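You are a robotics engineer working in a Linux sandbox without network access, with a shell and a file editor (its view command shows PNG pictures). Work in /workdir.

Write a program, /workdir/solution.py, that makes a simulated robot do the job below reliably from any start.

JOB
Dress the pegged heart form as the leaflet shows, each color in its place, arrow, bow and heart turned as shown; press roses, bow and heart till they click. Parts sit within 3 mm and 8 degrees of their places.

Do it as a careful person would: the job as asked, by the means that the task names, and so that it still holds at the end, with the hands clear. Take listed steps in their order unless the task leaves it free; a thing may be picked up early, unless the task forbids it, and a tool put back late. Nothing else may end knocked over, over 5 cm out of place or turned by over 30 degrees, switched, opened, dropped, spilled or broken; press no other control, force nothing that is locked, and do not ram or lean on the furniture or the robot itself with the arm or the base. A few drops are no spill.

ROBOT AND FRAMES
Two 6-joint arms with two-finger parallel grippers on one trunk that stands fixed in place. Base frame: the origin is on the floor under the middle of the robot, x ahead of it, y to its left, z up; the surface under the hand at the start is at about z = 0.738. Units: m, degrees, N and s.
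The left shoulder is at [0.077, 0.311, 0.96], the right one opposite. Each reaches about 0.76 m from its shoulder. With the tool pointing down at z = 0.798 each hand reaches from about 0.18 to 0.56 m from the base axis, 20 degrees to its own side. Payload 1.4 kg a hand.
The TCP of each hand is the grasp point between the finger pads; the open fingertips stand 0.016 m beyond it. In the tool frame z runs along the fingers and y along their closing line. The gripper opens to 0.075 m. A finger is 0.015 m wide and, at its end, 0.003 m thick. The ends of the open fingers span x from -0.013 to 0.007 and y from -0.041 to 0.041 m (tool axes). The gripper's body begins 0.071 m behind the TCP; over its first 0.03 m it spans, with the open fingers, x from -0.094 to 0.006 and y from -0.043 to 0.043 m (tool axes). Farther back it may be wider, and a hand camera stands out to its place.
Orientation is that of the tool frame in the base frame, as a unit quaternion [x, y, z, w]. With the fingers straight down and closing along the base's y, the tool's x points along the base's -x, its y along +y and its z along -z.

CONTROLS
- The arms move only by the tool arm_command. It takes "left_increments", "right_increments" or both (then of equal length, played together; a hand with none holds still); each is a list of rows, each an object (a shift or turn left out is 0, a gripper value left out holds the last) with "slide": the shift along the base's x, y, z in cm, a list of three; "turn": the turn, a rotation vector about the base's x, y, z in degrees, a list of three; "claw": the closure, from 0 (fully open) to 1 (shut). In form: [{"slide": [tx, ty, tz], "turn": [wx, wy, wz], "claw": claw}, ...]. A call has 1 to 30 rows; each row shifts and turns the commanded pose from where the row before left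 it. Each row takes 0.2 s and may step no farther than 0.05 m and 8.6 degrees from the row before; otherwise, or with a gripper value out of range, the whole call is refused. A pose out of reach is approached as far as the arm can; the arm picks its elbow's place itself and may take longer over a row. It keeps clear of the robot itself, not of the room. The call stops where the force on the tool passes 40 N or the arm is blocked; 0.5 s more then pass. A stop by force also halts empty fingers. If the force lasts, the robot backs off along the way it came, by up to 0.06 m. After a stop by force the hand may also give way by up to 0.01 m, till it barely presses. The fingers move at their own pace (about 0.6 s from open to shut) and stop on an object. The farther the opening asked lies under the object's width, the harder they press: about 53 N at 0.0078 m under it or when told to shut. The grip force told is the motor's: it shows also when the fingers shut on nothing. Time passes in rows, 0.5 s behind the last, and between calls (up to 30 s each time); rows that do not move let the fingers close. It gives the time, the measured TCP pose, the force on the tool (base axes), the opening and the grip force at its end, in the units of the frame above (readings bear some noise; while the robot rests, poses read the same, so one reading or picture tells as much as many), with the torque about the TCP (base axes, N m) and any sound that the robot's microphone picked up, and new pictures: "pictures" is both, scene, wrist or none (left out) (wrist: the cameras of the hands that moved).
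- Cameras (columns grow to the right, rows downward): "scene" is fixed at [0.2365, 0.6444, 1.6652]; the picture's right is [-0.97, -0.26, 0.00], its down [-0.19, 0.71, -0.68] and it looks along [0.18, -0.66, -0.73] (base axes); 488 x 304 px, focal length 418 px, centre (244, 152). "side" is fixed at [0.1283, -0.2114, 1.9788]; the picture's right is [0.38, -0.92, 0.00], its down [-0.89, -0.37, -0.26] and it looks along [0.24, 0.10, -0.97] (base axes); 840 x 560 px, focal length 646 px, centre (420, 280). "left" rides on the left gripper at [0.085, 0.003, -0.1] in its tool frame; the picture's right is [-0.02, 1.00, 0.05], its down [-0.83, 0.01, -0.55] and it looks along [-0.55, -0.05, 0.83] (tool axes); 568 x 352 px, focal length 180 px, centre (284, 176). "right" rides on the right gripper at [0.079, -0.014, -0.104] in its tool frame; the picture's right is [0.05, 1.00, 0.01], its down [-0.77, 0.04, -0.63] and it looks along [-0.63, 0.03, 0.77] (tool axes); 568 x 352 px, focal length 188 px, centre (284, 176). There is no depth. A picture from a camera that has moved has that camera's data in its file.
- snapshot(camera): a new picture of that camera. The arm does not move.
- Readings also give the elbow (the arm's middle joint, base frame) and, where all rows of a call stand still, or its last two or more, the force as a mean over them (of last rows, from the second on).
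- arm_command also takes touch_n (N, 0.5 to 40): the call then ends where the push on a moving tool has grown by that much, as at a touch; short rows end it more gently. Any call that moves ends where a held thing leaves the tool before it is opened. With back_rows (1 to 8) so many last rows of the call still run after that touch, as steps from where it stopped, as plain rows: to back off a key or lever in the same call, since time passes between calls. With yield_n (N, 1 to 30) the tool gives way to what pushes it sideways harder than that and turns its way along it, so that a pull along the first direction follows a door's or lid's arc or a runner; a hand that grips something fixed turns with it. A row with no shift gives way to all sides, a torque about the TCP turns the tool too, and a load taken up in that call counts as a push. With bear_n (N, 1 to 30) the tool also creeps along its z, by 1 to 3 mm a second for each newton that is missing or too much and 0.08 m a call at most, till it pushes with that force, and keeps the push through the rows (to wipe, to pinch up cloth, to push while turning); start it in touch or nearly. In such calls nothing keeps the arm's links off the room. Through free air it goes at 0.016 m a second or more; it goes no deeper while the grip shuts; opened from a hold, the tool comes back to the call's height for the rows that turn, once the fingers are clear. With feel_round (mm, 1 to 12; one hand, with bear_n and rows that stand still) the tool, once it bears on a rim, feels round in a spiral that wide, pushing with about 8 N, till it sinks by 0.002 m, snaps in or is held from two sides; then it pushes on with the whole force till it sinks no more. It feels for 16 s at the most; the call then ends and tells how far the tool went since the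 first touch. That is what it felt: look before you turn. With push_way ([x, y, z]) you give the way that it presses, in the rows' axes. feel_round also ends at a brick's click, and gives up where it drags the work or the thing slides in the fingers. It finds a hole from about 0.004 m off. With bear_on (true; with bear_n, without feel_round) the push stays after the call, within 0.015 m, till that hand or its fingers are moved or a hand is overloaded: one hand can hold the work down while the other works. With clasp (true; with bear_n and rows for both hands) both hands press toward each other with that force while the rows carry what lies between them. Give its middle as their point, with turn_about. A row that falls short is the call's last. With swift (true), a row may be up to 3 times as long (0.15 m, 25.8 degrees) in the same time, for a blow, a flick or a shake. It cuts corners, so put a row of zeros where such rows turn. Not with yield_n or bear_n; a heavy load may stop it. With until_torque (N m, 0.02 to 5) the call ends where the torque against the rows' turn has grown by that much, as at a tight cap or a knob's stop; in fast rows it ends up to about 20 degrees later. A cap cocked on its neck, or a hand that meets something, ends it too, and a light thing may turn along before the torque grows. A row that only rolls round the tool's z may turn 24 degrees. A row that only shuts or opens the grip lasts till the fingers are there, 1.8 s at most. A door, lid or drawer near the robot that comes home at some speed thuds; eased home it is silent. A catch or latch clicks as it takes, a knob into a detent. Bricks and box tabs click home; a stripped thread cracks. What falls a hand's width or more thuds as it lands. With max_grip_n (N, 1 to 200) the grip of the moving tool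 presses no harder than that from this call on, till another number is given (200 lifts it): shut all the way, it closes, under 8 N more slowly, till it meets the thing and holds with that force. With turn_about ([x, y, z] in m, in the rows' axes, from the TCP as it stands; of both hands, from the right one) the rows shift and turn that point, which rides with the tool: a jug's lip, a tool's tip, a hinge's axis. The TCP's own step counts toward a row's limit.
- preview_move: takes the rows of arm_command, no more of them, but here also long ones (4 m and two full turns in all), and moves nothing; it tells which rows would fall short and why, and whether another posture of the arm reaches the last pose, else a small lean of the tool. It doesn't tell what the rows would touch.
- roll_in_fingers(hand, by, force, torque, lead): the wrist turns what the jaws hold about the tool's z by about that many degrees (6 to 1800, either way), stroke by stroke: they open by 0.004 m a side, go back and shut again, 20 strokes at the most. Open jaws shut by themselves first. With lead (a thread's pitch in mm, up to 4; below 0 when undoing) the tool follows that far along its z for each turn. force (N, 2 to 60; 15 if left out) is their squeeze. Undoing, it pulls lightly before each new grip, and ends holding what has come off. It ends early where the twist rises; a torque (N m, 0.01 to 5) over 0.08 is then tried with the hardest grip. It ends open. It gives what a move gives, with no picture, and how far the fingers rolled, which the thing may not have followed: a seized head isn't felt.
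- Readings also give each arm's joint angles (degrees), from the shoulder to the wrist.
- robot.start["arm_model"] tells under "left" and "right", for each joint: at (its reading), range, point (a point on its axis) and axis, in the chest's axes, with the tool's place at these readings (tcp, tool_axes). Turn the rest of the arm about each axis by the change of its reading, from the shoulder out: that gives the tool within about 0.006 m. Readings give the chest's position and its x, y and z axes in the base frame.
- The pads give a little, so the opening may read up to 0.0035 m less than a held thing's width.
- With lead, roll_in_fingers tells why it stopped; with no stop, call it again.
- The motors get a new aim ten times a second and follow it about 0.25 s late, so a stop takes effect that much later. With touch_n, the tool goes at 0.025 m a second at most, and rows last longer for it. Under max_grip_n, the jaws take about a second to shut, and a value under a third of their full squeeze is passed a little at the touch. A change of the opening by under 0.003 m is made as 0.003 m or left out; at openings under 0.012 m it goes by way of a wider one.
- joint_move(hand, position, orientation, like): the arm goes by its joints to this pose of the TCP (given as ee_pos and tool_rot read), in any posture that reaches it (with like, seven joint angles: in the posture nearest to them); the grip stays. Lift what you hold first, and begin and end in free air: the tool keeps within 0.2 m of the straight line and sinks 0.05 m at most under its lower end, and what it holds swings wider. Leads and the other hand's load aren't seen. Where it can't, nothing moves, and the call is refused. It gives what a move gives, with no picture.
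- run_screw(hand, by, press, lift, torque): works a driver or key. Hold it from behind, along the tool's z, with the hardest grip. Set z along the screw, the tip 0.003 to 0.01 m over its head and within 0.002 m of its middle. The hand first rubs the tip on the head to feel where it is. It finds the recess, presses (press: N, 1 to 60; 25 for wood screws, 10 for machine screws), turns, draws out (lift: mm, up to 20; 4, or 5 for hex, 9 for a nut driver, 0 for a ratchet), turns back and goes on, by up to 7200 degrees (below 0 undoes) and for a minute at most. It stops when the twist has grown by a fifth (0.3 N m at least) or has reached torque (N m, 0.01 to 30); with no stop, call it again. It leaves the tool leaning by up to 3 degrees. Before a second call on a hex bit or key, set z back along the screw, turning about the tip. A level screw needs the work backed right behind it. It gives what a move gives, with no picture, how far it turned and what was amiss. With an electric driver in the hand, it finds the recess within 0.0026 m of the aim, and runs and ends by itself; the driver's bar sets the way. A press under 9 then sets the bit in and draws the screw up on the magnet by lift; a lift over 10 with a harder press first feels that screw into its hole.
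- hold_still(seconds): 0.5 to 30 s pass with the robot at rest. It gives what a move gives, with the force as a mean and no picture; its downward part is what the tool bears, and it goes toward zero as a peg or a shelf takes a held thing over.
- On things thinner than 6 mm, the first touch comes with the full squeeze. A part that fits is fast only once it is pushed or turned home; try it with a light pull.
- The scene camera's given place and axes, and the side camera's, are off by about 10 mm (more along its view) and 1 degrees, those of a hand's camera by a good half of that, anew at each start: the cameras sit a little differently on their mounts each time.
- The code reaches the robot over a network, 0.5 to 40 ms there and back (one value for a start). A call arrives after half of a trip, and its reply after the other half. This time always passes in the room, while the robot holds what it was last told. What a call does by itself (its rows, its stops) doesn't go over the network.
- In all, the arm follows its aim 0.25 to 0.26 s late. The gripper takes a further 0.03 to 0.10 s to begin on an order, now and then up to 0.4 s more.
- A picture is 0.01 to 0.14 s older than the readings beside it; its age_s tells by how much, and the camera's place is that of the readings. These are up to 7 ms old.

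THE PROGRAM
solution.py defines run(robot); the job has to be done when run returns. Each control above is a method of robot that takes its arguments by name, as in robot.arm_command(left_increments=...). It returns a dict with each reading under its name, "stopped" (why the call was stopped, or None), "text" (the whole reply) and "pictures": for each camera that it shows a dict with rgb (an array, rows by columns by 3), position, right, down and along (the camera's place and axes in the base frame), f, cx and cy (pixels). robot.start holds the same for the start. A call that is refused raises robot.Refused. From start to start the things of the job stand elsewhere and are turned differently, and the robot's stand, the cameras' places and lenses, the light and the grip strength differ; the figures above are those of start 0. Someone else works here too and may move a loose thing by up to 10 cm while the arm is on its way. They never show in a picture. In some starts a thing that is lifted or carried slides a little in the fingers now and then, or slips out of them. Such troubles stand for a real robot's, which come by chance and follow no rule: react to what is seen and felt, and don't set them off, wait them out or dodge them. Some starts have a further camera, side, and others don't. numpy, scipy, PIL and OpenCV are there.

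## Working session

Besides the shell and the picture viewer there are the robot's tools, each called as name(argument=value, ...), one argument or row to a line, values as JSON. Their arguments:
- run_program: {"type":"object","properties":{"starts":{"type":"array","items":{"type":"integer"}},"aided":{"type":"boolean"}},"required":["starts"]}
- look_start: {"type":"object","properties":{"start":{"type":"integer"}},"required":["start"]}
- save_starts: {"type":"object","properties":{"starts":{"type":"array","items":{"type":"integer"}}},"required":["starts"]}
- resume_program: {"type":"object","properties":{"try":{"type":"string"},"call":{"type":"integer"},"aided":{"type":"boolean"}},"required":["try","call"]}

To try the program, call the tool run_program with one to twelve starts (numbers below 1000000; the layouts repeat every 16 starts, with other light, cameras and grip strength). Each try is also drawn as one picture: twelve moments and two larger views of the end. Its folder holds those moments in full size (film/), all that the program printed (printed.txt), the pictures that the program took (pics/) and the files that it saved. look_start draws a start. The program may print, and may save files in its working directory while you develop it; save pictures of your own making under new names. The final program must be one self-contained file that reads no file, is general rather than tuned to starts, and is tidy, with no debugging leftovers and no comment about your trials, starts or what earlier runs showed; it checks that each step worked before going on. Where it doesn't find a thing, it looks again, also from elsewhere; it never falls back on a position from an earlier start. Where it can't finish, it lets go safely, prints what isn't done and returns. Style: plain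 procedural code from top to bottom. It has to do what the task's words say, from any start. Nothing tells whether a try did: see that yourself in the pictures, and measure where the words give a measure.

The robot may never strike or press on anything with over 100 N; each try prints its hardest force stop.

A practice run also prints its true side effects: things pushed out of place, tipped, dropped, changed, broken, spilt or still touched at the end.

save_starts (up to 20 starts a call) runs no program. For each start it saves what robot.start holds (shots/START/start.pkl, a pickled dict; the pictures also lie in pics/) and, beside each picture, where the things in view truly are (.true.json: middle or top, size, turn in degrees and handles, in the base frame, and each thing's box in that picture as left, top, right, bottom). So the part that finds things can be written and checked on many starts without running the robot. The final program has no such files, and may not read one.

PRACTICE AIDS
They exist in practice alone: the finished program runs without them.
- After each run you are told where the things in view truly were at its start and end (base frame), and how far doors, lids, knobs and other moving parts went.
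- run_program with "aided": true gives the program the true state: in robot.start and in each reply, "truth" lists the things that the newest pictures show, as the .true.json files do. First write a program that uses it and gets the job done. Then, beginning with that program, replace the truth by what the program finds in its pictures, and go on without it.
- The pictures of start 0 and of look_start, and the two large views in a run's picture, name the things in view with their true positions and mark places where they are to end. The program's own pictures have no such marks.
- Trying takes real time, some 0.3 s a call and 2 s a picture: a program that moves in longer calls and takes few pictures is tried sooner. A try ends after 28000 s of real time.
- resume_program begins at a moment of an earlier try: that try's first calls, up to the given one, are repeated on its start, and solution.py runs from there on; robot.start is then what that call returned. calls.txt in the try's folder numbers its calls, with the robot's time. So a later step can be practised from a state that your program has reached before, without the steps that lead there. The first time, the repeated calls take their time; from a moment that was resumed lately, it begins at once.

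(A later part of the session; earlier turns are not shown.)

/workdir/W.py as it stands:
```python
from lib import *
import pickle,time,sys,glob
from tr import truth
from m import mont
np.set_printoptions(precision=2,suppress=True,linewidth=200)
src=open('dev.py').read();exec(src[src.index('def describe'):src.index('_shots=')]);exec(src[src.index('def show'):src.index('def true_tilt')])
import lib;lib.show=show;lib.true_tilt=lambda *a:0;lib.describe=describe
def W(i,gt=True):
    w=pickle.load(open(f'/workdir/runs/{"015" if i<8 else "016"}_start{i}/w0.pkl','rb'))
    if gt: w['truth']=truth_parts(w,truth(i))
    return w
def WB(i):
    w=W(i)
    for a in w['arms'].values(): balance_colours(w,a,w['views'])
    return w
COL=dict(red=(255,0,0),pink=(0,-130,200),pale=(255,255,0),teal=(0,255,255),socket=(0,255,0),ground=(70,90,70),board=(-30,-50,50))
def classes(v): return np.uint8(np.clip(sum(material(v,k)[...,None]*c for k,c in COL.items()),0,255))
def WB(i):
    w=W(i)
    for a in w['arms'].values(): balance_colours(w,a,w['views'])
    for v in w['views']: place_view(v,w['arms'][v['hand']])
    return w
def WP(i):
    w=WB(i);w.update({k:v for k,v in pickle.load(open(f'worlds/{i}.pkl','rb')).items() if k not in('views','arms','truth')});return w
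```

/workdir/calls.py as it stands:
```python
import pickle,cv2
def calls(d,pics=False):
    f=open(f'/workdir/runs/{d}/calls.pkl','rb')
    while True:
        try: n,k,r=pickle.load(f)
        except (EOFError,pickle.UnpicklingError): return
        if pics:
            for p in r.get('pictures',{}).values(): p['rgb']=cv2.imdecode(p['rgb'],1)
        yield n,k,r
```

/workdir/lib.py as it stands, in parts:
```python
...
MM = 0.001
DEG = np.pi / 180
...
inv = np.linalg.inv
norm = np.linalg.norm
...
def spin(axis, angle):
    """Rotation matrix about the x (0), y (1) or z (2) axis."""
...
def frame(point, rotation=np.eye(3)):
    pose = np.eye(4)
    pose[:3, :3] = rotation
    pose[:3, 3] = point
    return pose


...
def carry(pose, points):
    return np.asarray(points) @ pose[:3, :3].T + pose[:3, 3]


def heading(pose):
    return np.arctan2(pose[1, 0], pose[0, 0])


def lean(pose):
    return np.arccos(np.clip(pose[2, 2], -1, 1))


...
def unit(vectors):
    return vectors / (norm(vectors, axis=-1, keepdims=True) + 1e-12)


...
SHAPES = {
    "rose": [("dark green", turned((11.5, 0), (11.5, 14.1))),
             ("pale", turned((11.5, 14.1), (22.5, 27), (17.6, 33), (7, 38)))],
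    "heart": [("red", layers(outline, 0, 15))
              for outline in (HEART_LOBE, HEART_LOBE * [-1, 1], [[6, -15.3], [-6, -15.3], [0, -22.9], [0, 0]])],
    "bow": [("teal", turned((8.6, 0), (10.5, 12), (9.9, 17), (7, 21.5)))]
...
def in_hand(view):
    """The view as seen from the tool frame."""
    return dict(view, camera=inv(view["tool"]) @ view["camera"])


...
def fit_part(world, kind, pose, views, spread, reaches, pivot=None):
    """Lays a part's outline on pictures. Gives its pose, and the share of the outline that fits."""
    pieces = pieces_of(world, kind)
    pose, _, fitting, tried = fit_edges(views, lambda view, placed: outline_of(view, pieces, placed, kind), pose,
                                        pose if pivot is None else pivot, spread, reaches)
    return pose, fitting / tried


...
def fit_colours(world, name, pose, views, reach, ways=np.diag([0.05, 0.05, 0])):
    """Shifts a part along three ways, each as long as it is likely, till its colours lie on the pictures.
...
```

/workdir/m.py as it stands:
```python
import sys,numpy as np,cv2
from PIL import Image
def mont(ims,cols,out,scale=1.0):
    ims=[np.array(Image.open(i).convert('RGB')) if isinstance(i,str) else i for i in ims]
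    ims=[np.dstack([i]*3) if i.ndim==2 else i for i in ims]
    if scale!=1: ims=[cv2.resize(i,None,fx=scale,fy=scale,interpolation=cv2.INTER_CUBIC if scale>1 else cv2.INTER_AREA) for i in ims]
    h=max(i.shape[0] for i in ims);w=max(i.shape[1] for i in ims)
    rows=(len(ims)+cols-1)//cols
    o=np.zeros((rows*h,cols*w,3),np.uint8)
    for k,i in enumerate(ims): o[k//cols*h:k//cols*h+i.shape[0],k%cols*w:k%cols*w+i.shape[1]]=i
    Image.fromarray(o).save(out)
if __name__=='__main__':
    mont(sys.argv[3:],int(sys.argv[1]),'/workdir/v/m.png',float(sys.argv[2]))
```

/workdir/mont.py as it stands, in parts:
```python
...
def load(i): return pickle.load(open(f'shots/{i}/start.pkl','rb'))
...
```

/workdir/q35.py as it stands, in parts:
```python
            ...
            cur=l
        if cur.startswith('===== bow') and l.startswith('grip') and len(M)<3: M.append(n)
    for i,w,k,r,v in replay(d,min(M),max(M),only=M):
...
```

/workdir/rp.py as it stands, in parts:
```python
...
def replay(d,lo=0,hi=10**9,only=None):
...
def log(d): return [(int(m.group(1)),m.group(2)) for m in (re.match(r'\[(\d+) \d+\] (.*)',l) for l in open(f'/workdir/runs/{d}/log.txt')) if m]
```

View /workdir/v/m.png

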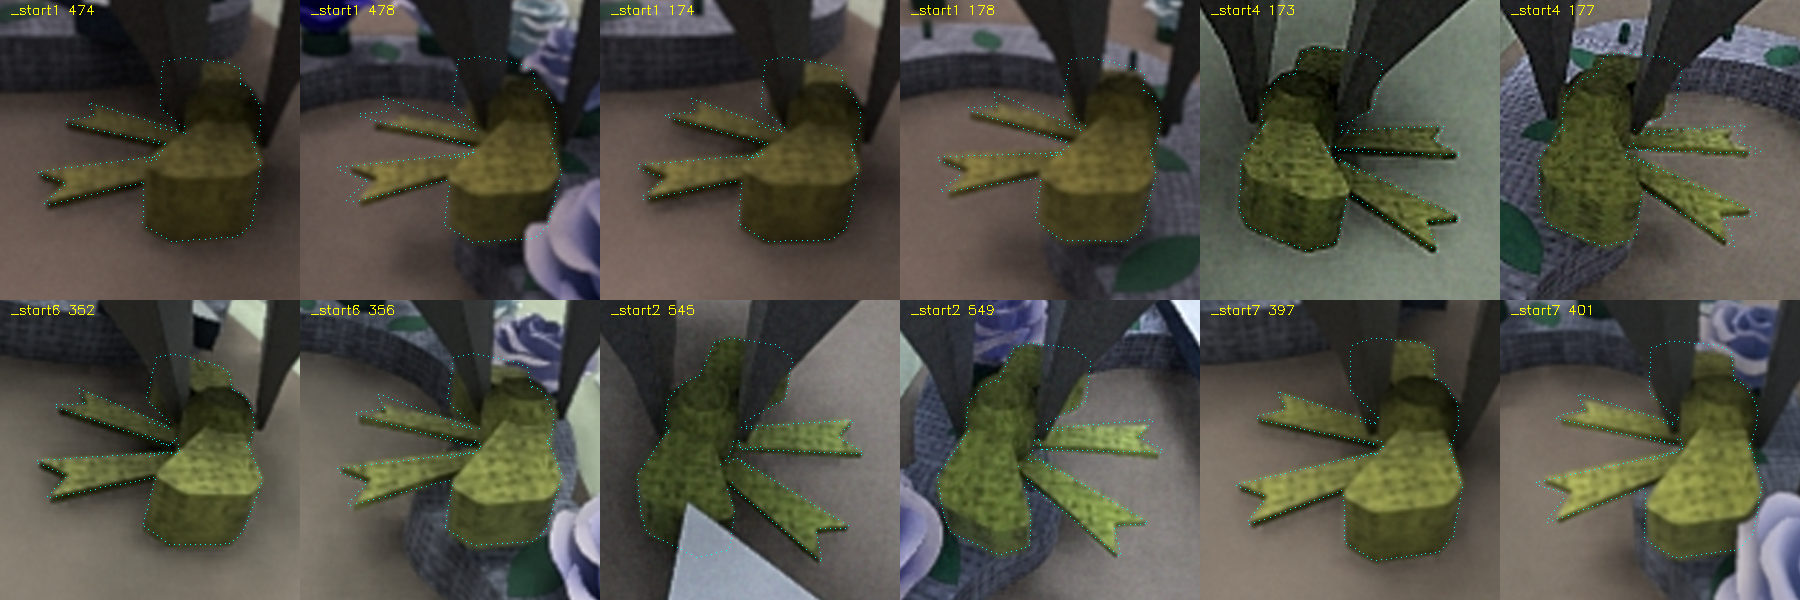

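```bash
cd /workdir && cat > q36.py <<'E'
from rp import *
import os
if not os.path.exists('bowv.pkl'):
  D=[]
  for d in '021_start1 022_start1 022_start4 021_start6 020_start2 020_start7 020_start0 020_start4 020_start5'.split():
    L=log(d);cur='';M=[]
    for n,l in L:
        if l.startswith('====='):
            if M: break
            cur=l
        if cur.startswith('===== bow') and l.startswith('grip') and len(M)<3: M.append(n)
    for i,w,k,r,v in replay(d,min(M),max(M),only=M):
        if v is None: continue
        a=w['arms'][v['hand']];part=[p for p in w['parts'] if p['kind']=='bow'][0];s=in_hand(v)
        up=a['pose'][2,:3];ah=unit(np.cross([0,1,0],up));pv=frame([0,0,0],np.array([ah,np.cross(up,ah),up]).T)
        if i==M[0]:
            g=inv(a['pose'])@part['pose'];g=fit_colours(w,'bow',g,[s],.02,(a['pose'][:3,:3].T*[.01,.01,.001]).T)[0]
            g=fit_part(w,'bow',g,[s],np.r_[3*MM,3*MM,2*MM,np.array((.01,.7,6))*DEG],(7,4,2.5,1.5),pv)[0]
        else: D.append((d,i,w['scale'],s,g,pv,a['pose'],[t for t in r['truth'] if 'bow' in t['name']][0]))
  pickle.dump(D,open('bowv.pkl','wb'))
D=pickle.load(open('bowv.pkl','rb'));base=SHAPES['bow']
for ang,y0 in ((0,-9),(8,-9),(12,-9),(16,-9),(20,-9),(24,-9)):
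    H=frame([0,y0,2.2],spin(0,ang*DEG))@frame([0,-y0,-2.2])
    SHAPES['bow']=base[:3]+[(n,carry(H,c)) for n,c in base[3:]];o=[]
    for d,i,sc,s,g,pv,T,t in D:
        p,sh=fit_part({'scale':sc},'bow',g,[s],np.r_[3*MM,3*MM,2*MM,np.array((5,1,6))*DEG],(7,4,2.5,1.5),pv);P=T@p
        o.append((sh,lean(P)/DEG-t['tilt'],heading(P)/DEG-t['yaw'],norm(p[:3,3]-g[:3,3])/MM))
    o=np.array(o);print(ang,o.mean(0),o.std(0));print('   ',o[:,0],'\n   ',o[:,1].round(0),o[:,3].round(1))
E
python3 q36.py
```

```text
0 [0.54 1.43 0.38 2.42] [0.11 2.36 1.97 0.63]
    [0.36 0.5  0.46 0.49 0.55 0.52 0.42 0.35 0.63 0.63 0.5  0.44 0.68 0.58 0.7  0.72 0.61 0.58] 
    [ 2.  2.  1.  5.  4.  4. -3. -4.  3.  1.  2. -0.  1. -1.  3.  2.  3.  1.] [3.4 1.9 3.6 3.1 2.2 2.2 2.3 2.9 2.5 3.  1.2 1.9 2.4 2.4 2.  1.5 1.9 3. ]
8 [0.55 5.5  0.69 3.59] [0.08 4.57 1.62 1.69]
    [0.45 0.49 0.43 0.48 0.6  0.54 0.46 0.45 0.63 0.68 0.62 0.52 0.64 0.56 0.64 0.66 0.61 0.51] 
    [ 7.  6.  6. 11.  9.  8. -7. -6.  9.  6.  6.  5.  7.  4.  8.  7.  7.  7.] [8.6 2.6 6.8 4.3 2.8 2.9 4.9 2.8 3.  3.3 2.7 2.3 4.  4.5 2.4 2.1 2.2 2.4]
12 [0.55 8.   0.46 4.02] [0.09 5.31 1.34 1.4 ]
    [0.43 0.41 0.43 0.45 0.58 0.53 0.47 0.44 0.65 0.71 0.58 0.51 0.65 0.63 0.61 0.65 0.58 0.52] 
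    [ 8. 10.  9. 13. 11. 11. -6. -7. 11.  9. 10.  8.  9.  7. 10. 10. 11. 10.] [7.9 5.7 5.8 4.1 3.6 3.4 4.9 3.5 3.6 3.2 2.8 2.9 4.4 5.4 2.6 2.5 3.2 2.6]
16 [ 0.54 10.74  0.26  4.26] [0.1  5.39 0.99 0.94]
    [0.39 0.4  0.43 0.42 0.62 0.54 0.45 0.44 0.69 0.7  0.56 0.53 0.61 0.64 0.66 0.62 0.57 0.53] 
    [11. 12. 12. 15. 14. 14. -3. -5. 14. 11. 13. 11. 12. 10. 13. 12. 13. 13.] [6.  5.6 4.8 4.  3.7 4.1 5.1 4.2 3.8 3.4 3.6 4.  5.  6.2 3.1 2.9 3.6 3.6]
20 [ 0.5  12.41  0.69  4.34] [0.11 5.25 1.24 0.84]
    [0.37 0.27 0.31 0.35 0.58 0.51 0.43 0.43 0.66 0.64 0.55 0.49 0.56 0.61 0.62 0.6  0.58 0.51] 
    [ 9. 13. 11. 10. 18. 17. -0. -1. 16. 13. 16. 14. 14. 12. 16. 15. 16. 16.] [4.  4.6 3.  3.6 4.4 4.5 5.7 4.8 4.1 3.6 4.2 4.6 5.3 6.2 3.3 3.2 3.8 4.9]
24 [ 0.47 13.05  0.14  4.23] [0.11 6.08 1.97 1.39]
    [0.37 0.33 0.32 0.29 0.55 0.5  0.43 0.41 0.64 0.61 0.32 0.34 0.55 0.61 0.57 0.57 0.52 0.44] 
    [10. 12.  8. -0. 20. 20.  3.  2. 19. 15. 11. 13. 15. 14. 18. 18. 18. 19.] [3.8 3.5 0.7 2.7 4.7 5.1 6.2 6.4 4.5 3.7 3.1 3.8 5.3 6.3 3.2 3.5 4.2 5.1]
```

```bash
cd /workdir && rm -f v/m.png; python3 - <<'E'
from m import mont
from calls import *
ims=[]
for d,W in(('022_start1',(174,177)),('022_start4',(173,176))):
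  for i,(n,k,r) in enumerate(calls(d)):
    if i in W: ims.append(cv2.resize(cv2.imdecode(r['pictures']['right']['rgb'],1)[::-1,::-1][150:270,220:380],None,fx=4.5,fy=4.5,interpolation=cv2.INTER_CUBIC));print(r['pictures']['right']['age_s'],r['right_gripper_width'])
    if i>W[1]: break
mont([cv2.convertScaleAbs(x,alpha=1.6) for x in ims],2,'v/m.png')
E
```

```text
0.028 0.0211
0.046 0.0211
0.049 0.0189
0.028 0.0189
```

View /workdir/v/m.png

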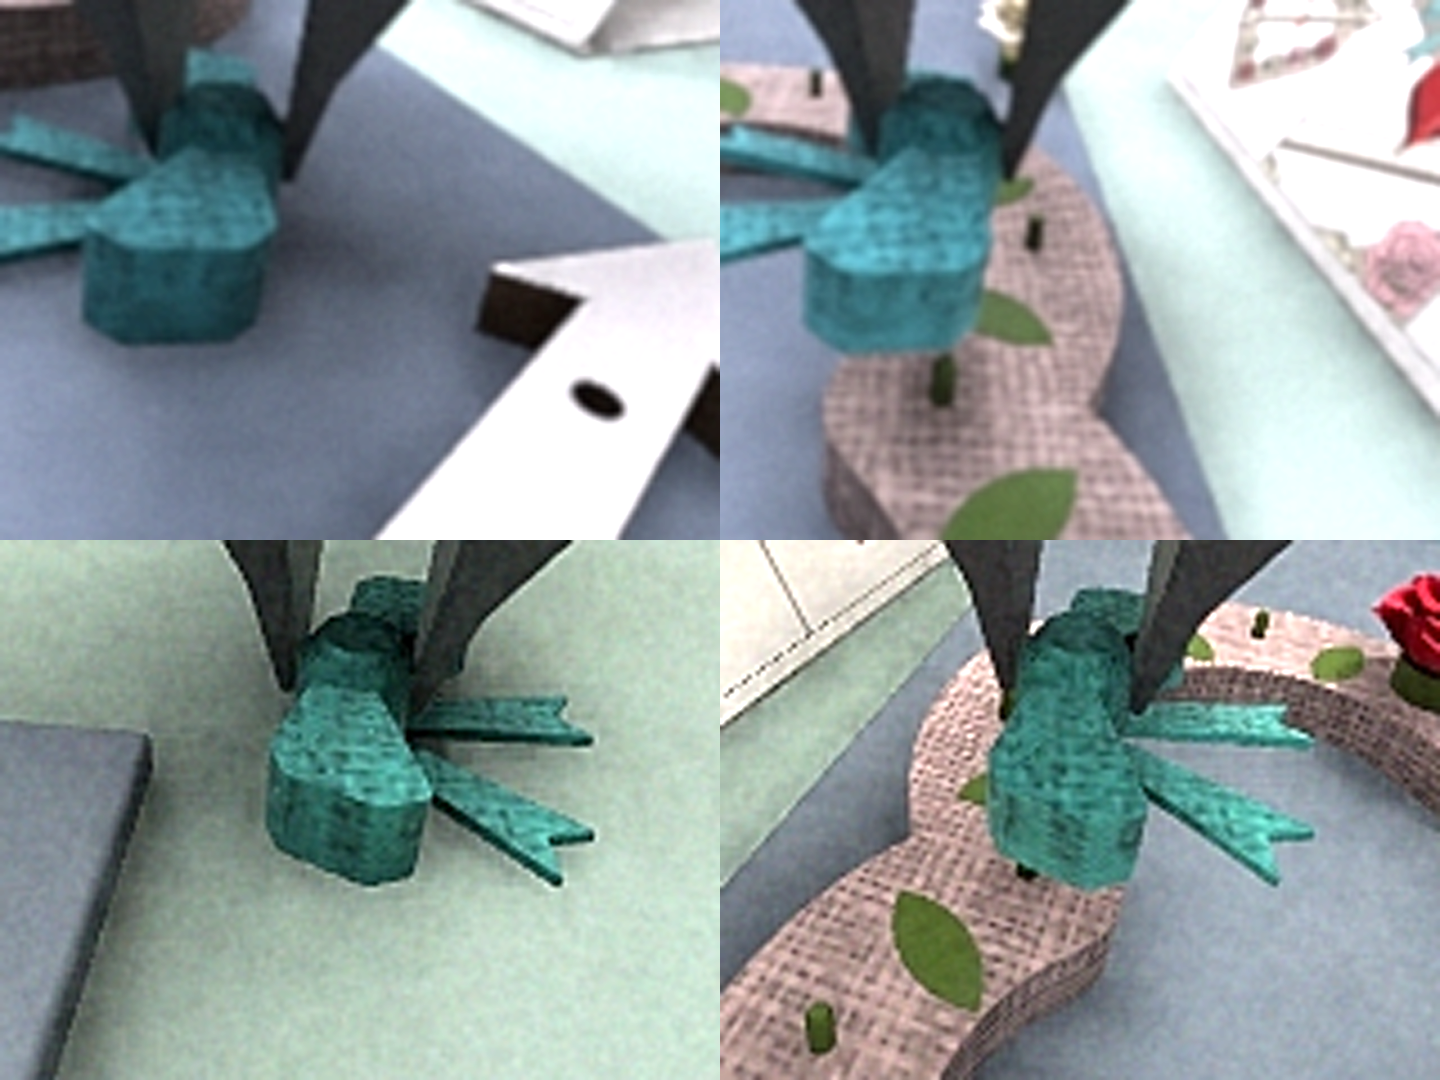

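```bash
cd /workdir && wc -l src/* && cat src/10_base* src/15_shapes* src/20_arm*
```

```text
  114 src/10_base.py
   87 src/15_shapes.py
  218 src/20_arm.py
  142 src/25_space.py
  211 src/30_vision.py
  140 src/40_calib.py
  107 src/45_survey.py
  115 src/50_parts.py
  248 src/55_find.py
  199 src/60_plan.py
  177 src/70_handle.py
  122 src/80_job.py
 1880 total
"""Dresses the pegged heart form with roses, arrow, bow and heart, as the leaflet shows.

Poses are 4 x 4 matrices in the base frame. Shapes are given in mm for a kit of nominal size;
the size of the kit at hand is measured.
"""
import itertools

import cv2
import numpy as np
from scipy.optimize import least_squares, linprog
from scipy.spatial.transform import Rotation

MM = 0.001
DEG = np.pi / 180
UP = np.array([0.0, 0.0, 1.0])
DOWN = np.diag([-1.0, 1.0, -1.0])
inv = np.linalg.inv
norm = np.linalg.norm


# ---------------------------------------------------------------- geometry

def spin(axis, angle):
    """Rotation matrix about the x (0), y (1) or z (2) axis."""
    c, s = np.cos(angle), np.sin(angle)
    if axis == 0:
        return np.array([[1, 0, 0], [0, c, -s], [0, s, c]])
    if axis == 1:
        return np.array([[c, 0, s], [0, 1, 0], [-s, 0, c]])
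    return np.array([[c, -s, 0], [s, c, 0], [0, 0, 1]])


def frame(point, rotation=np.eye(3)):
    pose = np.eye(4)
    pose[:3, :3] = rotation
    pose[:3, 3] = point
    return pose


def rotation_of(vector):
    return cv2.Rodrigues(np.array(vector, float))[0]


def vector_of(rotation):
    return Rotation.from_matrix(rotation).as_rotvec()


def twist(change):
    """Pose from a shift and a rotation vector."""
    return frame(change[:3], rotation_of(change[3:6]))


def nudged(pose, change):
    """The pose shifted along, and turned about its own origin round, the base axes."""
    return frame(pose[:3, 3] + change[:3], rotation_of(change[3:6]) @ pose[:3, :3])


def between(start, end):
    """The change that nudges one pose to another."""
    return np.r_[end[:3, 3] - start[:3, 3], vector_of(end[:3, :3] @ start[:3, :3].T)]


def raised(pose, height):
    return frame(pose[:3, 3] + height * UP, pose[:3, :3])


def carry(pose, points):
    return np.asarray(points) @ pose[:3, :3].T + pose[:3, 3]


def heading(pose):
    return np.arctan2(pose[1, 0], pose[0, 0])


def lean(pose):
    return np.arccos(np.clip(pose[2, 2], -1, 1))


def wrap(angle):
    return (angle + np.pi) % (2 * np.pi) - np.pi


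def unit(vectors):
    return vectors / (norm(vectors, axis=-1, keepdims=True) + 1e-12)


def jacobian(function, x, step=1e-5):
    value = function(x)
    return value, np.array([(function(x + step * e) - value) / step for e in np.eye(len(x))]).T


def circle(radius, centre=(0, 0), count=24):
    angles = np.arange(count) * 2 * np.pi / count
    return np.c_[np.cos(angles), np.sin(angles)] * radius + centre


def layers(outline, *heights):
    """Copies of a flat outline at the given heights."""
    return np.vstack([np.c_[outline, np.full(len(outline), float(z))] for z in heights])


def depth_in(outline, point):
    """How far a point lies inside an outline, seen from above."""
    return cv2.pointPolygonTest(outline, (float(point[0]), float(point[1])), True)


def box(xs, ys, zs):
    return np.array(list(itertools.product(xs, ys, zs)), float)


def turned(*profile):
    """Corners of a round body, from its radii and their heights."""
    return np.vstack([layers(circle(radius), height) for radius, height in profile])


# ---------------------------------------------------------------- the kit

# The form's frame lies in its top face, with y from the tip to the lobes. Leaves (x, y, slant) and pegs
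# run anticlockwise from the tip.
RIGHT_LEAVES = np.array([[20.1, -100.6, -31.3], [60.3, -60.4, -59.2], [99.9, -19.5, -29.6], [125.2, 28.2, -26.5],
                         [117.4, 79.4, 43.6], [77.2, 112.1, 58.0], [25.5, 109.5, -52.4]])
LEAVES = np.vstack([RIGHT_LEAVES, RIGHT_LEAVES[::-1] * [-1, 1, -1]])
RIGHT_PEGS = np.array([[0, -120.6], [40.2, -80.4], [80.4, -40.2], [119.3, 1.1], [131.2, 55.3], [103.6, 103.5],
                       [50.8, 120.8], [0, 98.4]])
PEGS = np.vstack([RIGHT_PEGS, RIGHT_PEGS[6:0:-1] * [-1, 1]])
PEG_RADIUS, PEG_TOP, FORM_HEIGHT = 2.5, 9.2, 20
LOBE_CENTRE, LOBE_RADIUS, HALF_BAND = np.array([54.9, 43.4]), 77.1, 22.0


def band_line(offset, sweep=115, length=0.98):
    """Points and outward normals along the form's band, that far outside its middle line."""
    angles = np.linspace(-45, sweep, 16) * DEG
    normals = np.c_[np.cos(angles), np.sin(angles)]
    points = LOBE_CENTRE + normals * (LOBE_RADIUS + offset)
    run = np.linspace(0.05, length, 14)[:, None] * (LOBE_CENTRE[0] + LOBE_RADIUS * normals[0, 0])
    points, normals = np.vstack([points, points[0] - run]), np.vstack([normals, normals[0] + 0 * run])
    return np.vstack([points, points * [-1, 1]]), np.vstack([normals, normals * [-1, 1]])


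def form_edges():
    """The edges in the form's top face: for each kind its map's name, points and outward normals."""
    t = np.linspace(-0.75, 0.75, 6)
    points, normals = [], []
    for (x, y, slant), side in itertools.product(LEAVES, (1, -1)):
        turn = spin(2, slant * DEG)[:2, :2]
        points.append(np.c_[16.5 * t, side * 7 * (1 - t * t)] @ turn.T + [x, y])
        normals.append(unit(np.c_[14 * t / 16.5, side + 0 * t]) @ turn.T)
    outer, inner = band_line(HALF_BAND), band_line(-HALF_BAND, 125, 0.85)
    return [("green", layers(np.vstack(points), 0), layers(np.vstack(normals), 0)),
            ("warm", layers(np.vstack([outer[0], inner[0]]), 0), layers(np.vstack([outer[1], -inner[1]]), 0))]


FORM_EDGES = form_edges()

# A part's frame lies in its bottom face, at its hole; the arrow's lies under its peg, with x toward the head.
# Its shape is a list of convex pieces, each with the name of the map in which it stands out.
HEART_LOBE = np.array([[6, -15.3], [21.9, 0.3], [24.8, 6.4], [25.5, 9.7], [25.2, 13.1], [24, 16.3], [22, 19.2],
                       [19.2, 21.4], [16, 22.7], [12.5, 22.9], [9.2, 22.1], [6.2, 20.5], [3.8, 18.4], [2, 15.8],
                       [0, 9.7], [0, -15.3]])
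BOW_LOOP = np.array([[9.9, 5.3], [28.3, 6.6], [32.6, 2.7], [34.4, -11.7], [29.2, -18.2], [7.8, -4.8]])
BOW_TAIL = np.array([[9.1, -7.5], [25.1, -39.9], [16.7, -36.5], [13.2, -44.5], [2.1, -11.4]])
FEATHER = np.array([[-156.4, 0], [-168.3, 19.4], [-139.7, 19.4], [-127.8, 8.2], [-127.8, 0]])
SHAFT = np.linspace(-127.8, 132.2, 9)
ARROW_TOP, ARROW_HOLES = 11.7, np.array([[116.0, 0], [-116.0, 0]])
BLOOM_WIDTH, BLOOM_HEIGHT = 44, 27
MIDDLES = {"rose": BLOOM_HEIGHT, "heart": 7.5, "bow": 9}
ROSE_TILTS = {0: 0.0, 30: 0.25, 62: 0.15, 105: 0.25, 148: 0.15, 180: 0.15}    # how a rose may lie, and how unlikely that is
SHAPES = {
    "rose": [("dark green", turned((11.5, 0), (11.5, 14.1))),
             ("pale", turned((11.5, 14.1), (22.5, 27), (17.6, 33), (7, 38)))],
    "heart": [("red", layers(outline, 0, 15))
              for outline in (HEART_LOBE, HEART_LOBE * [-1, 1], [[6, -15.3], [-6, -15.3], [0, -22.9], [0, 0]])],
    "bow": [("teal", turned((8.6, 0), (10.5, 12), (9.9, 17), (7, 21.5)))]
    + [("teal", layers(BOW_LOOP * [side, 1], 0.4, 16.8)) for side in (1, -1)]
    + [("teal", layers(BOW_TAIL[corners] * [side, 1], 1.8, 2.6))
       for side in (1, -1) for corners in ([0, 1, 2, 4], [0, 2, 3, 4])],
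    "arrow": [("pale", layers([[a, 8.2], [b, 8.2], [a, -8.2], [b, -8.2]], ARROW_TOP)) for a, b in zip(SHAFT, SHAFT[1:])]
    + [("pale", layers(outline, ARROW_TOP))
       for outline in (FEATHER, FEATHER * [1, -1], [[132.2, 20.2], [132.2, -20.2], [168.2, 0]])]
    + [("dark", layers(circle(2.8, hole), ARROW_TOP + 0.01)) for hole in ARROW_HOLES]}
MATERIALS = {"red rose": "red", "pink rose": "pale", "cream rose": "pale", "heart": "red", "bow": "teal", "arrow": "pale"}

# The room that a part takes, as round-ended bars: the two ends, the radius, bottom and top.
BULK = {"rose": [((0, 0), (0, 0), 12, 0, 38), ((0, 0), (0, 0), 18, 16, 36), ((0, 0), (0, 0), 22.5, 22, 33)],
        "heart": [((-12, 10), (12, 10), 13.5, 0, 15), ((0, -11), (0, 0), 12, 0, 15)],
        "bow": [((-22, -5), (22, -5), 13, 0, 17), ((0, 0), (0, 0), 10.5, 0, 22), ((-13, -32), (13, -32), 12, 0, 2.5)],
        "arrow": [((-160, 0), (160, 0), 8.2, 0, 12), ((-152, 0), (-143, 0), 22, 0, 12), ((142, 0), (142, 0), 21, 0, 12),
                  ((0, 0), (0, 0), 2.5, 0, 21)],
        "form": [(a, b, HALF_BAND, -FORM_HEIGHT, 0) for a, b in zip(PEGS, np.roll(PEGS, 1, 0))]
        + [(peg, peg, PEG_RADIUS, 0, PEG_TOP) for peg in PEGS]}

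TABLE_HEIGHT, BOARD_THICKNESS = 0.738, 8.7 * MM    # the first is only a guess to begin the measuring with
LEAFLET_WIDTH, LEAFLET_HEIGHT, LEAFLET_LEAN = 0.4, 0.3, 25 * DEG

# The leaflet's steps: which part goes where in the form's frame (x, y, z in mm, turn).
ARROW_RUN, ARROW_MIDDLE = PEGS[4] - PEGS[12], (PEGS[4] + PEGS[12]) / 2
STEPS = [(colour + " rose", (*PEGS[peg], 0, 0))
         for colour, pegs in (("red", (3, 11, 0)), ("cream", (5, 9, 1, 13)), ("pink", (6, 8, 2, 10))) for peg in pegs]
STEPS += [("arrow", (*ARROW_MIDDLE, 0, np.arctan2(ARROW_RUN[1], ARROW_RUN[0]))), ("bow", (*PEGS[7], 0, 0)),
          ("heart", (*ARROW_MIDDLE, ARROW_TOP, 0))]


# ---------------------------------------------------------------- arms

LINKS = np.array([[0, 0, 0], [20, 0, 0], [0, 0, 264], [245, 0, 60], [0, 0, -74], [0, 0, 0]]) * MM
AXES = (2, 1, 1, 1, 0, 2)
WRIST_TO_TCP = np.array([44, 0, 166.3]) * MM
LOWEST = np.array([-140, -88, -72, -178, -88, -118]) * DEG
HIGHEST = np.array([140, 118, 85, -2, 88, 118]) * DEG
FRICTION = np.array([0.35, 0.58, 1.1, 0.8, 0.6, 0.6]) * DEG        # by how much a joint trails its aim
BACKLASH = np.array([0.17, 0.09, 0.03, 0.05, 0.12, 0.07]) * DEG    # by how much a link trails its motor
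FLEX = np.array([0, 0.06, 0.15, 0.3, 0.17, 0]) * DEG               # per N m of the arm's own weight
STIFFNESS = np.array([80, 80, 80, 10, 10, 10])                     # N m for each radian off the aim
OPENING = 75 * MM
PLATE_FRONT = 0.16                                                 # of the plate on which the arms stand


def chain(arm, joints):
    """Tool pose, joint places and joint axes of the ideal arm."""
    point, rotation, places, axes = arm["base"], np.eye(3), [], []
    for link, axis, angle in zip(LINKS, AXES, joints):
        point = point + rotation @ link
        rotation = rotation @ spin(axis, angle)
        places.append(point)
        axes.append(rotation[:, axis])
    rotation = rotation @ DOWN
    return frame(point + rotation @ WRIST_TO_TCP, rotation), np.array(places), np.array(axes)


def stance_of(arm, pose):
    """A tool pose as the arm's swing, the wrist's reach and height, and its pitch, yaw and roll."""
    wrist = pose[:3, 3] - pose[:3, :3] @ WRIST_TO_TCP - arm["base"]
    swing = np.arctan2(wrist[1], wrist[0])
    m = spin(2, -swing) @ pose[:3, :3] @ DOWN
    pitch = np.arctan2(m[0, 2], m[2, 2])
    reach = np.hypot(wrist[0], wrist[1]) - LINKS[1, 0] - LINKS[4, 2] * np.sin(pitch)
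    height = wrist[2] - LINKS[4, 2] * np.cos(pitch)
    return np.array([swing, reach, height, pitch, -np.arcsin(np.clip(m[1, 2], -1, 1)), np.arctan2(m[1, 0], m[1, 1])])


def joints_of(stance):
    """Joint angles of a stance; out of reach, those of the arm stretched toward it."""
    swing, reach, height, pitch, yaw, roll = stance
    upper, fore = LINKS[2, 2], np.hypot(LINKS[3, 0], LINKS[3, 2])
    bend = np.arccos(np.clip((reach ** 2 + height ** 2 - upper ** 2 - fore ** 2) / (2 * upper * fore), -1, 1))
    shoulder = np.arctan2(reach, height) - np.arctan2(fore * np.sin(bend), upper + fore * np.cos(bend))
    elbow = bend - np.arctan2(LINKS[3, 0], LINKS[3, 2])
    return np.array([swing, shoulder, elbow, pitch - shoulder - elbow, yaw, roll])


def joint_room(joints):
    """How far the joint nearest to an end of its range is from it."""
    return min((joints - LOWEST).min(), (HIGHEST - joints).min())


def weight_torques(arm, joints):
    pose, places, axes = chain(arm, joints)
    middles = np.vstack([(places[1:4] + places[2:5]) / 2, places[4] + 0.055 * pose[:3, 2]])
    borne = np.array([1.3, 1.0, 0.45, 1.0]) * 9.8 * (np.arange(6)[:, None] <= np.array([1, 2, 3, 5]))
    lever = borne @ middles - borne.sum(1)[:, None] * places
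    return axes[:, 1] * lever[:, 0] - axes[:, 0] * lever[:, 1]


def friction(arm, joints):
    """By how much the joints trail their aims; the shoulder does so the more, the more it bears."""
    return FRICTION + np.eye(6)[1] * 0.085 * DEG * np.abs(weight_torques(arm, joints))


def joint_errors(arm, joints, slack, errors):
    return errors[:6] + (FLEX + np.r_[0, errors[9:13], 0]) * weight_torques(arm, joints) - BACKLASH * slack


def true_pose(arm, joints, slack=0.0, errors=None):
    """Where the tool truly is at these readings, by the arm's measured errors."""
    errors = arm["errors"] if errors is None else errors
    pose = chain(arm, joints + joint_errors(arm, joints, slack, errors))[0]
    pose[:3, 3] += errors[6:9]
    return pose


def readings_for(arm, pose):
    """The joint readings at which the tool truly has this pose."""
    joints = joints_of(stance_of(arm, frame(pose[:3, 3] - arm["errors"][6:9], pose[:3, :3])))
    return joints - joint_errors(arm, joints, 0.0, arm["errors"])


def motion_matrix(arm, joints, point):
    """Shift of a point that rides with the tool, and the tool's turn, for a turn of each joint."""
    _, places, axes = chain(arm, joints)
    return np.vstack([np.cross(axes, point - places).T, axes.T])


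def take_readings(arm, reply):
    name = arm["name"]
    signs = [-1, 1, 1, 1, 1, 1] if name == "left" else [1, 1, 1, 1, -1, -1]
    joints = (np.delete(reply[name + "_joint angles"], 2) - [0, 0, 90, 90, 90, 0]) * DEG * signs
    read = frame(reply[name + "_ee_pos"], Rotation.from_quat(reply[name + "_tool_rot"]).as_matrix())
    chest = frame(reply["chest position"], Rotation.from_matrix(np.transpose(reply["chest axes"])).as_matrix())
    read = frame(arm["chest"]) @ inv(chest) @ read
    pose = chain(arm, joints)[0]
    weights = np.repeat([5.0, 0.5], 3)
    system = np.vstack([weights[:, None] * motion_matrix(arm, joints, pose[:3, 3]), np.eye(6)])
    joints = joints + np.linalg.lstsq(system, np.r_[weights * between(pose, read), np.zeros(6)], rcond=None)[0]
    arm["slack"] = np.clip(arm["slack"] + (joints - arm.get("joints", joints)) / BACKLASH, -1, 1)
    arm.update(joints=joints, angles=list(reply[name + "_joint angles"]), width=reply[name + "_gripper_width"])
    arm["force"] = np.array(reply[name + "_ft_force"])  #D
    arm["pose"] = true_pose(arm, joints, arm["slack"])
    if arm["load"]:
        arm["load"]["pose"] = arm["pose"] @ arm["grip"]
    arm["picture"] = reply.get("pictures", {}).get(name)
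    arm["clicks"] += "snap" in reply["text"] or "click" in reply["text"]


def new_arm(robot, name):
    start = robot.start
    foot = start["arm_model"][name]["point"][0]
    arm = dict(robot=robot, name=name, side=1 if name == "left" else -1, errors=np.zeros(13), slack=np.zeros(6),
               base=np.array(start["chest position"]) + [foot[0], foot[1], 0], chest=start["chest position"],
               clicks=0, load=None, balance=np.ones(3, np.float32))
    take_readings(arm, start)
    picture = arm["picture"]
    axes = Rotation.from_matrix(np.array([picture["right"], picture["down"], picture["along"]]).T).as_matrix()
    arm["mount"] = inv(chain(arm, arm["joints"])[0]) @ frame(picture["position"], axes)
    arm["aim"] = arm["joints"].copy()
    return arm


def rows_for(arm, aims):
    """Rows that take the commanded pose through these joint aims, each with the aim at its end."""
    rows, last = [], arm["aim"]
    for aim in aims:
        for count in itertools.count(2):
            stages = np.linspace(last, aim, count)
            steps = [between(chain(arm, a)[0], chain(arm, b)[0]) for a, b in zip(stages, stages[1:])]
            if all(norm(step[:3]) < 0.048 and norm(step[3:]) < 8.4 * DEG for step in steps):
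                break
        rows += [(dict(slide=(step[:3] * 100).tolist(), turn=(step[3:] / DEG).tolist()), stage)
                 for step, stage in zip(steps, stages[1:])]
        last = aim
    return rows


def play(arm, rows, **options):
    reply = arm["robot"].arm_command(**{arm["name"] + "_increments": rows}, **options)
    take_readings(arm, reply)
    return reply


def reset_aim(arm):
    """Sets the commanded pose to the present one, so that it is known exactly."""
    arm["aim"] = np.clip(arm["joints"], LOWEST + 0.3 * DEG, HIGHEST - 0.3 * DEG)
    pose = chain(arm, arm["aim"])[0]
    try:
        take_readings(arm, arm["robot"].joint_move(hand=arm["name"], position=pose[:3, 3].tolist(), like=arm["angles"],
                                                   orientation=Rotation.from_matrix(pose[:3, :3]).as_quat().tolist()))
    except arm["robot"].Refused:
        arm["aim"] = arm["joints"].copy()


def command(arm, aims, width=None, picture=False):
    """Plays joint aims, a row apart. A stop of the robot is raised."""
    aims = [np.clip(aim, LOWEST + 0.3 * DEG, HIGHEST - 0.3 * DEG) for aim in aims]
    while aims:
        rows, aims = map(list, zip(*rows_for(arm, aims)))
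        if width is not None:
            rows[0]["claw"] = float(np.clip(1 - width / OPENING, 0, 1))
        reply = play(arm, rows[:30], pictures="wrist" if picture and len(rows) <= 30 else "none")
        arm["aim"], aims = aims[:30][-1], aims[30:]
        if reply["stopped"] or "out of reach" in reply["text"]:
            reset_aim(arm)
        if reply["stopped"]:
            raise RuntimeError(reply["stopped"])


def stay(arm, rows=1, **options):
    command(arm, [arm["aim"]] * rows, **options)


def follow(arm, path, rest=1, **options):
    """Goes through joint readings, aiming each joint ahead by what its friction holds back, and ends without strain."""
    aims, last, lead = [], arm["joints"], np.zeros(6)
    for joints in path:
        lead = np.where(np.abs(joints - last) > 0.05 * DEG, friction(arm, joints) * np.sign(joints - last), 0.8 * lead)
        aims.append(joints + lead)
        last = joints
    command(arm, aims + aims[-1:] * rest + [last], **options)


def glide(arm, goal, step=0.012, **options):
    """Takes the tool along a straight line."""
    start = arm["pose"]
    change = between(start, goal)
    count = int(max(norm(change[:3]) / step, norm(change[3:]) / (5 * DEG))) + 1
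    follow(arm, [readings_for(arm, nudged(start, change * (i + 1) / count)) for i in range(count)], **options)


def shift_joints(arm, change, **options):
    """Turns some joints a little, while friction holds the others."""
    aim = arm["aim"] + change
    command(arm, [aim + np.sign(change) * friction(arm, aim)] * 3 + [aim], **options)


def steer(arm, grip, goal, lever, tolerance, above=0.0):
    """Brings a frame that rides with the tool to a goal, by the shoulder and the wrist, whose joints move finely.

    The heading counts as at the end of the lever. Told to stay above the goal, it stops where the shoulder alone can
    let the frame down on it."""
    weights = np.array([1, 1, 1, 0, 0, lever])
    tolerances = np.r_[1, max(tolerance, above / 2), 1, [tolerance] * 3]
    for _ in range(8):
        pose = arm["pose"] @ grip
        effect = weights[:, None] * motion_matrix(arm, arm["joints"], pose[:3, 3]) * [0, 1, 0, 1, 1, lever > 0]
        change = np.linalg.lstsq(effect, weights * between(pose, goal), rcond=1e-6)[0]
        change[1] += above / effect[2, 1]
        misses = np.abs(change) * norm(effect, axis=0) / tolerances
        if misses.max() < 1:
            break
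        shift_joints(arm, np.clip(0.8 * change * (misses > 0.7), -4 * DEG, 4 * DEG))
    note("steered", _, misses)  #D
```

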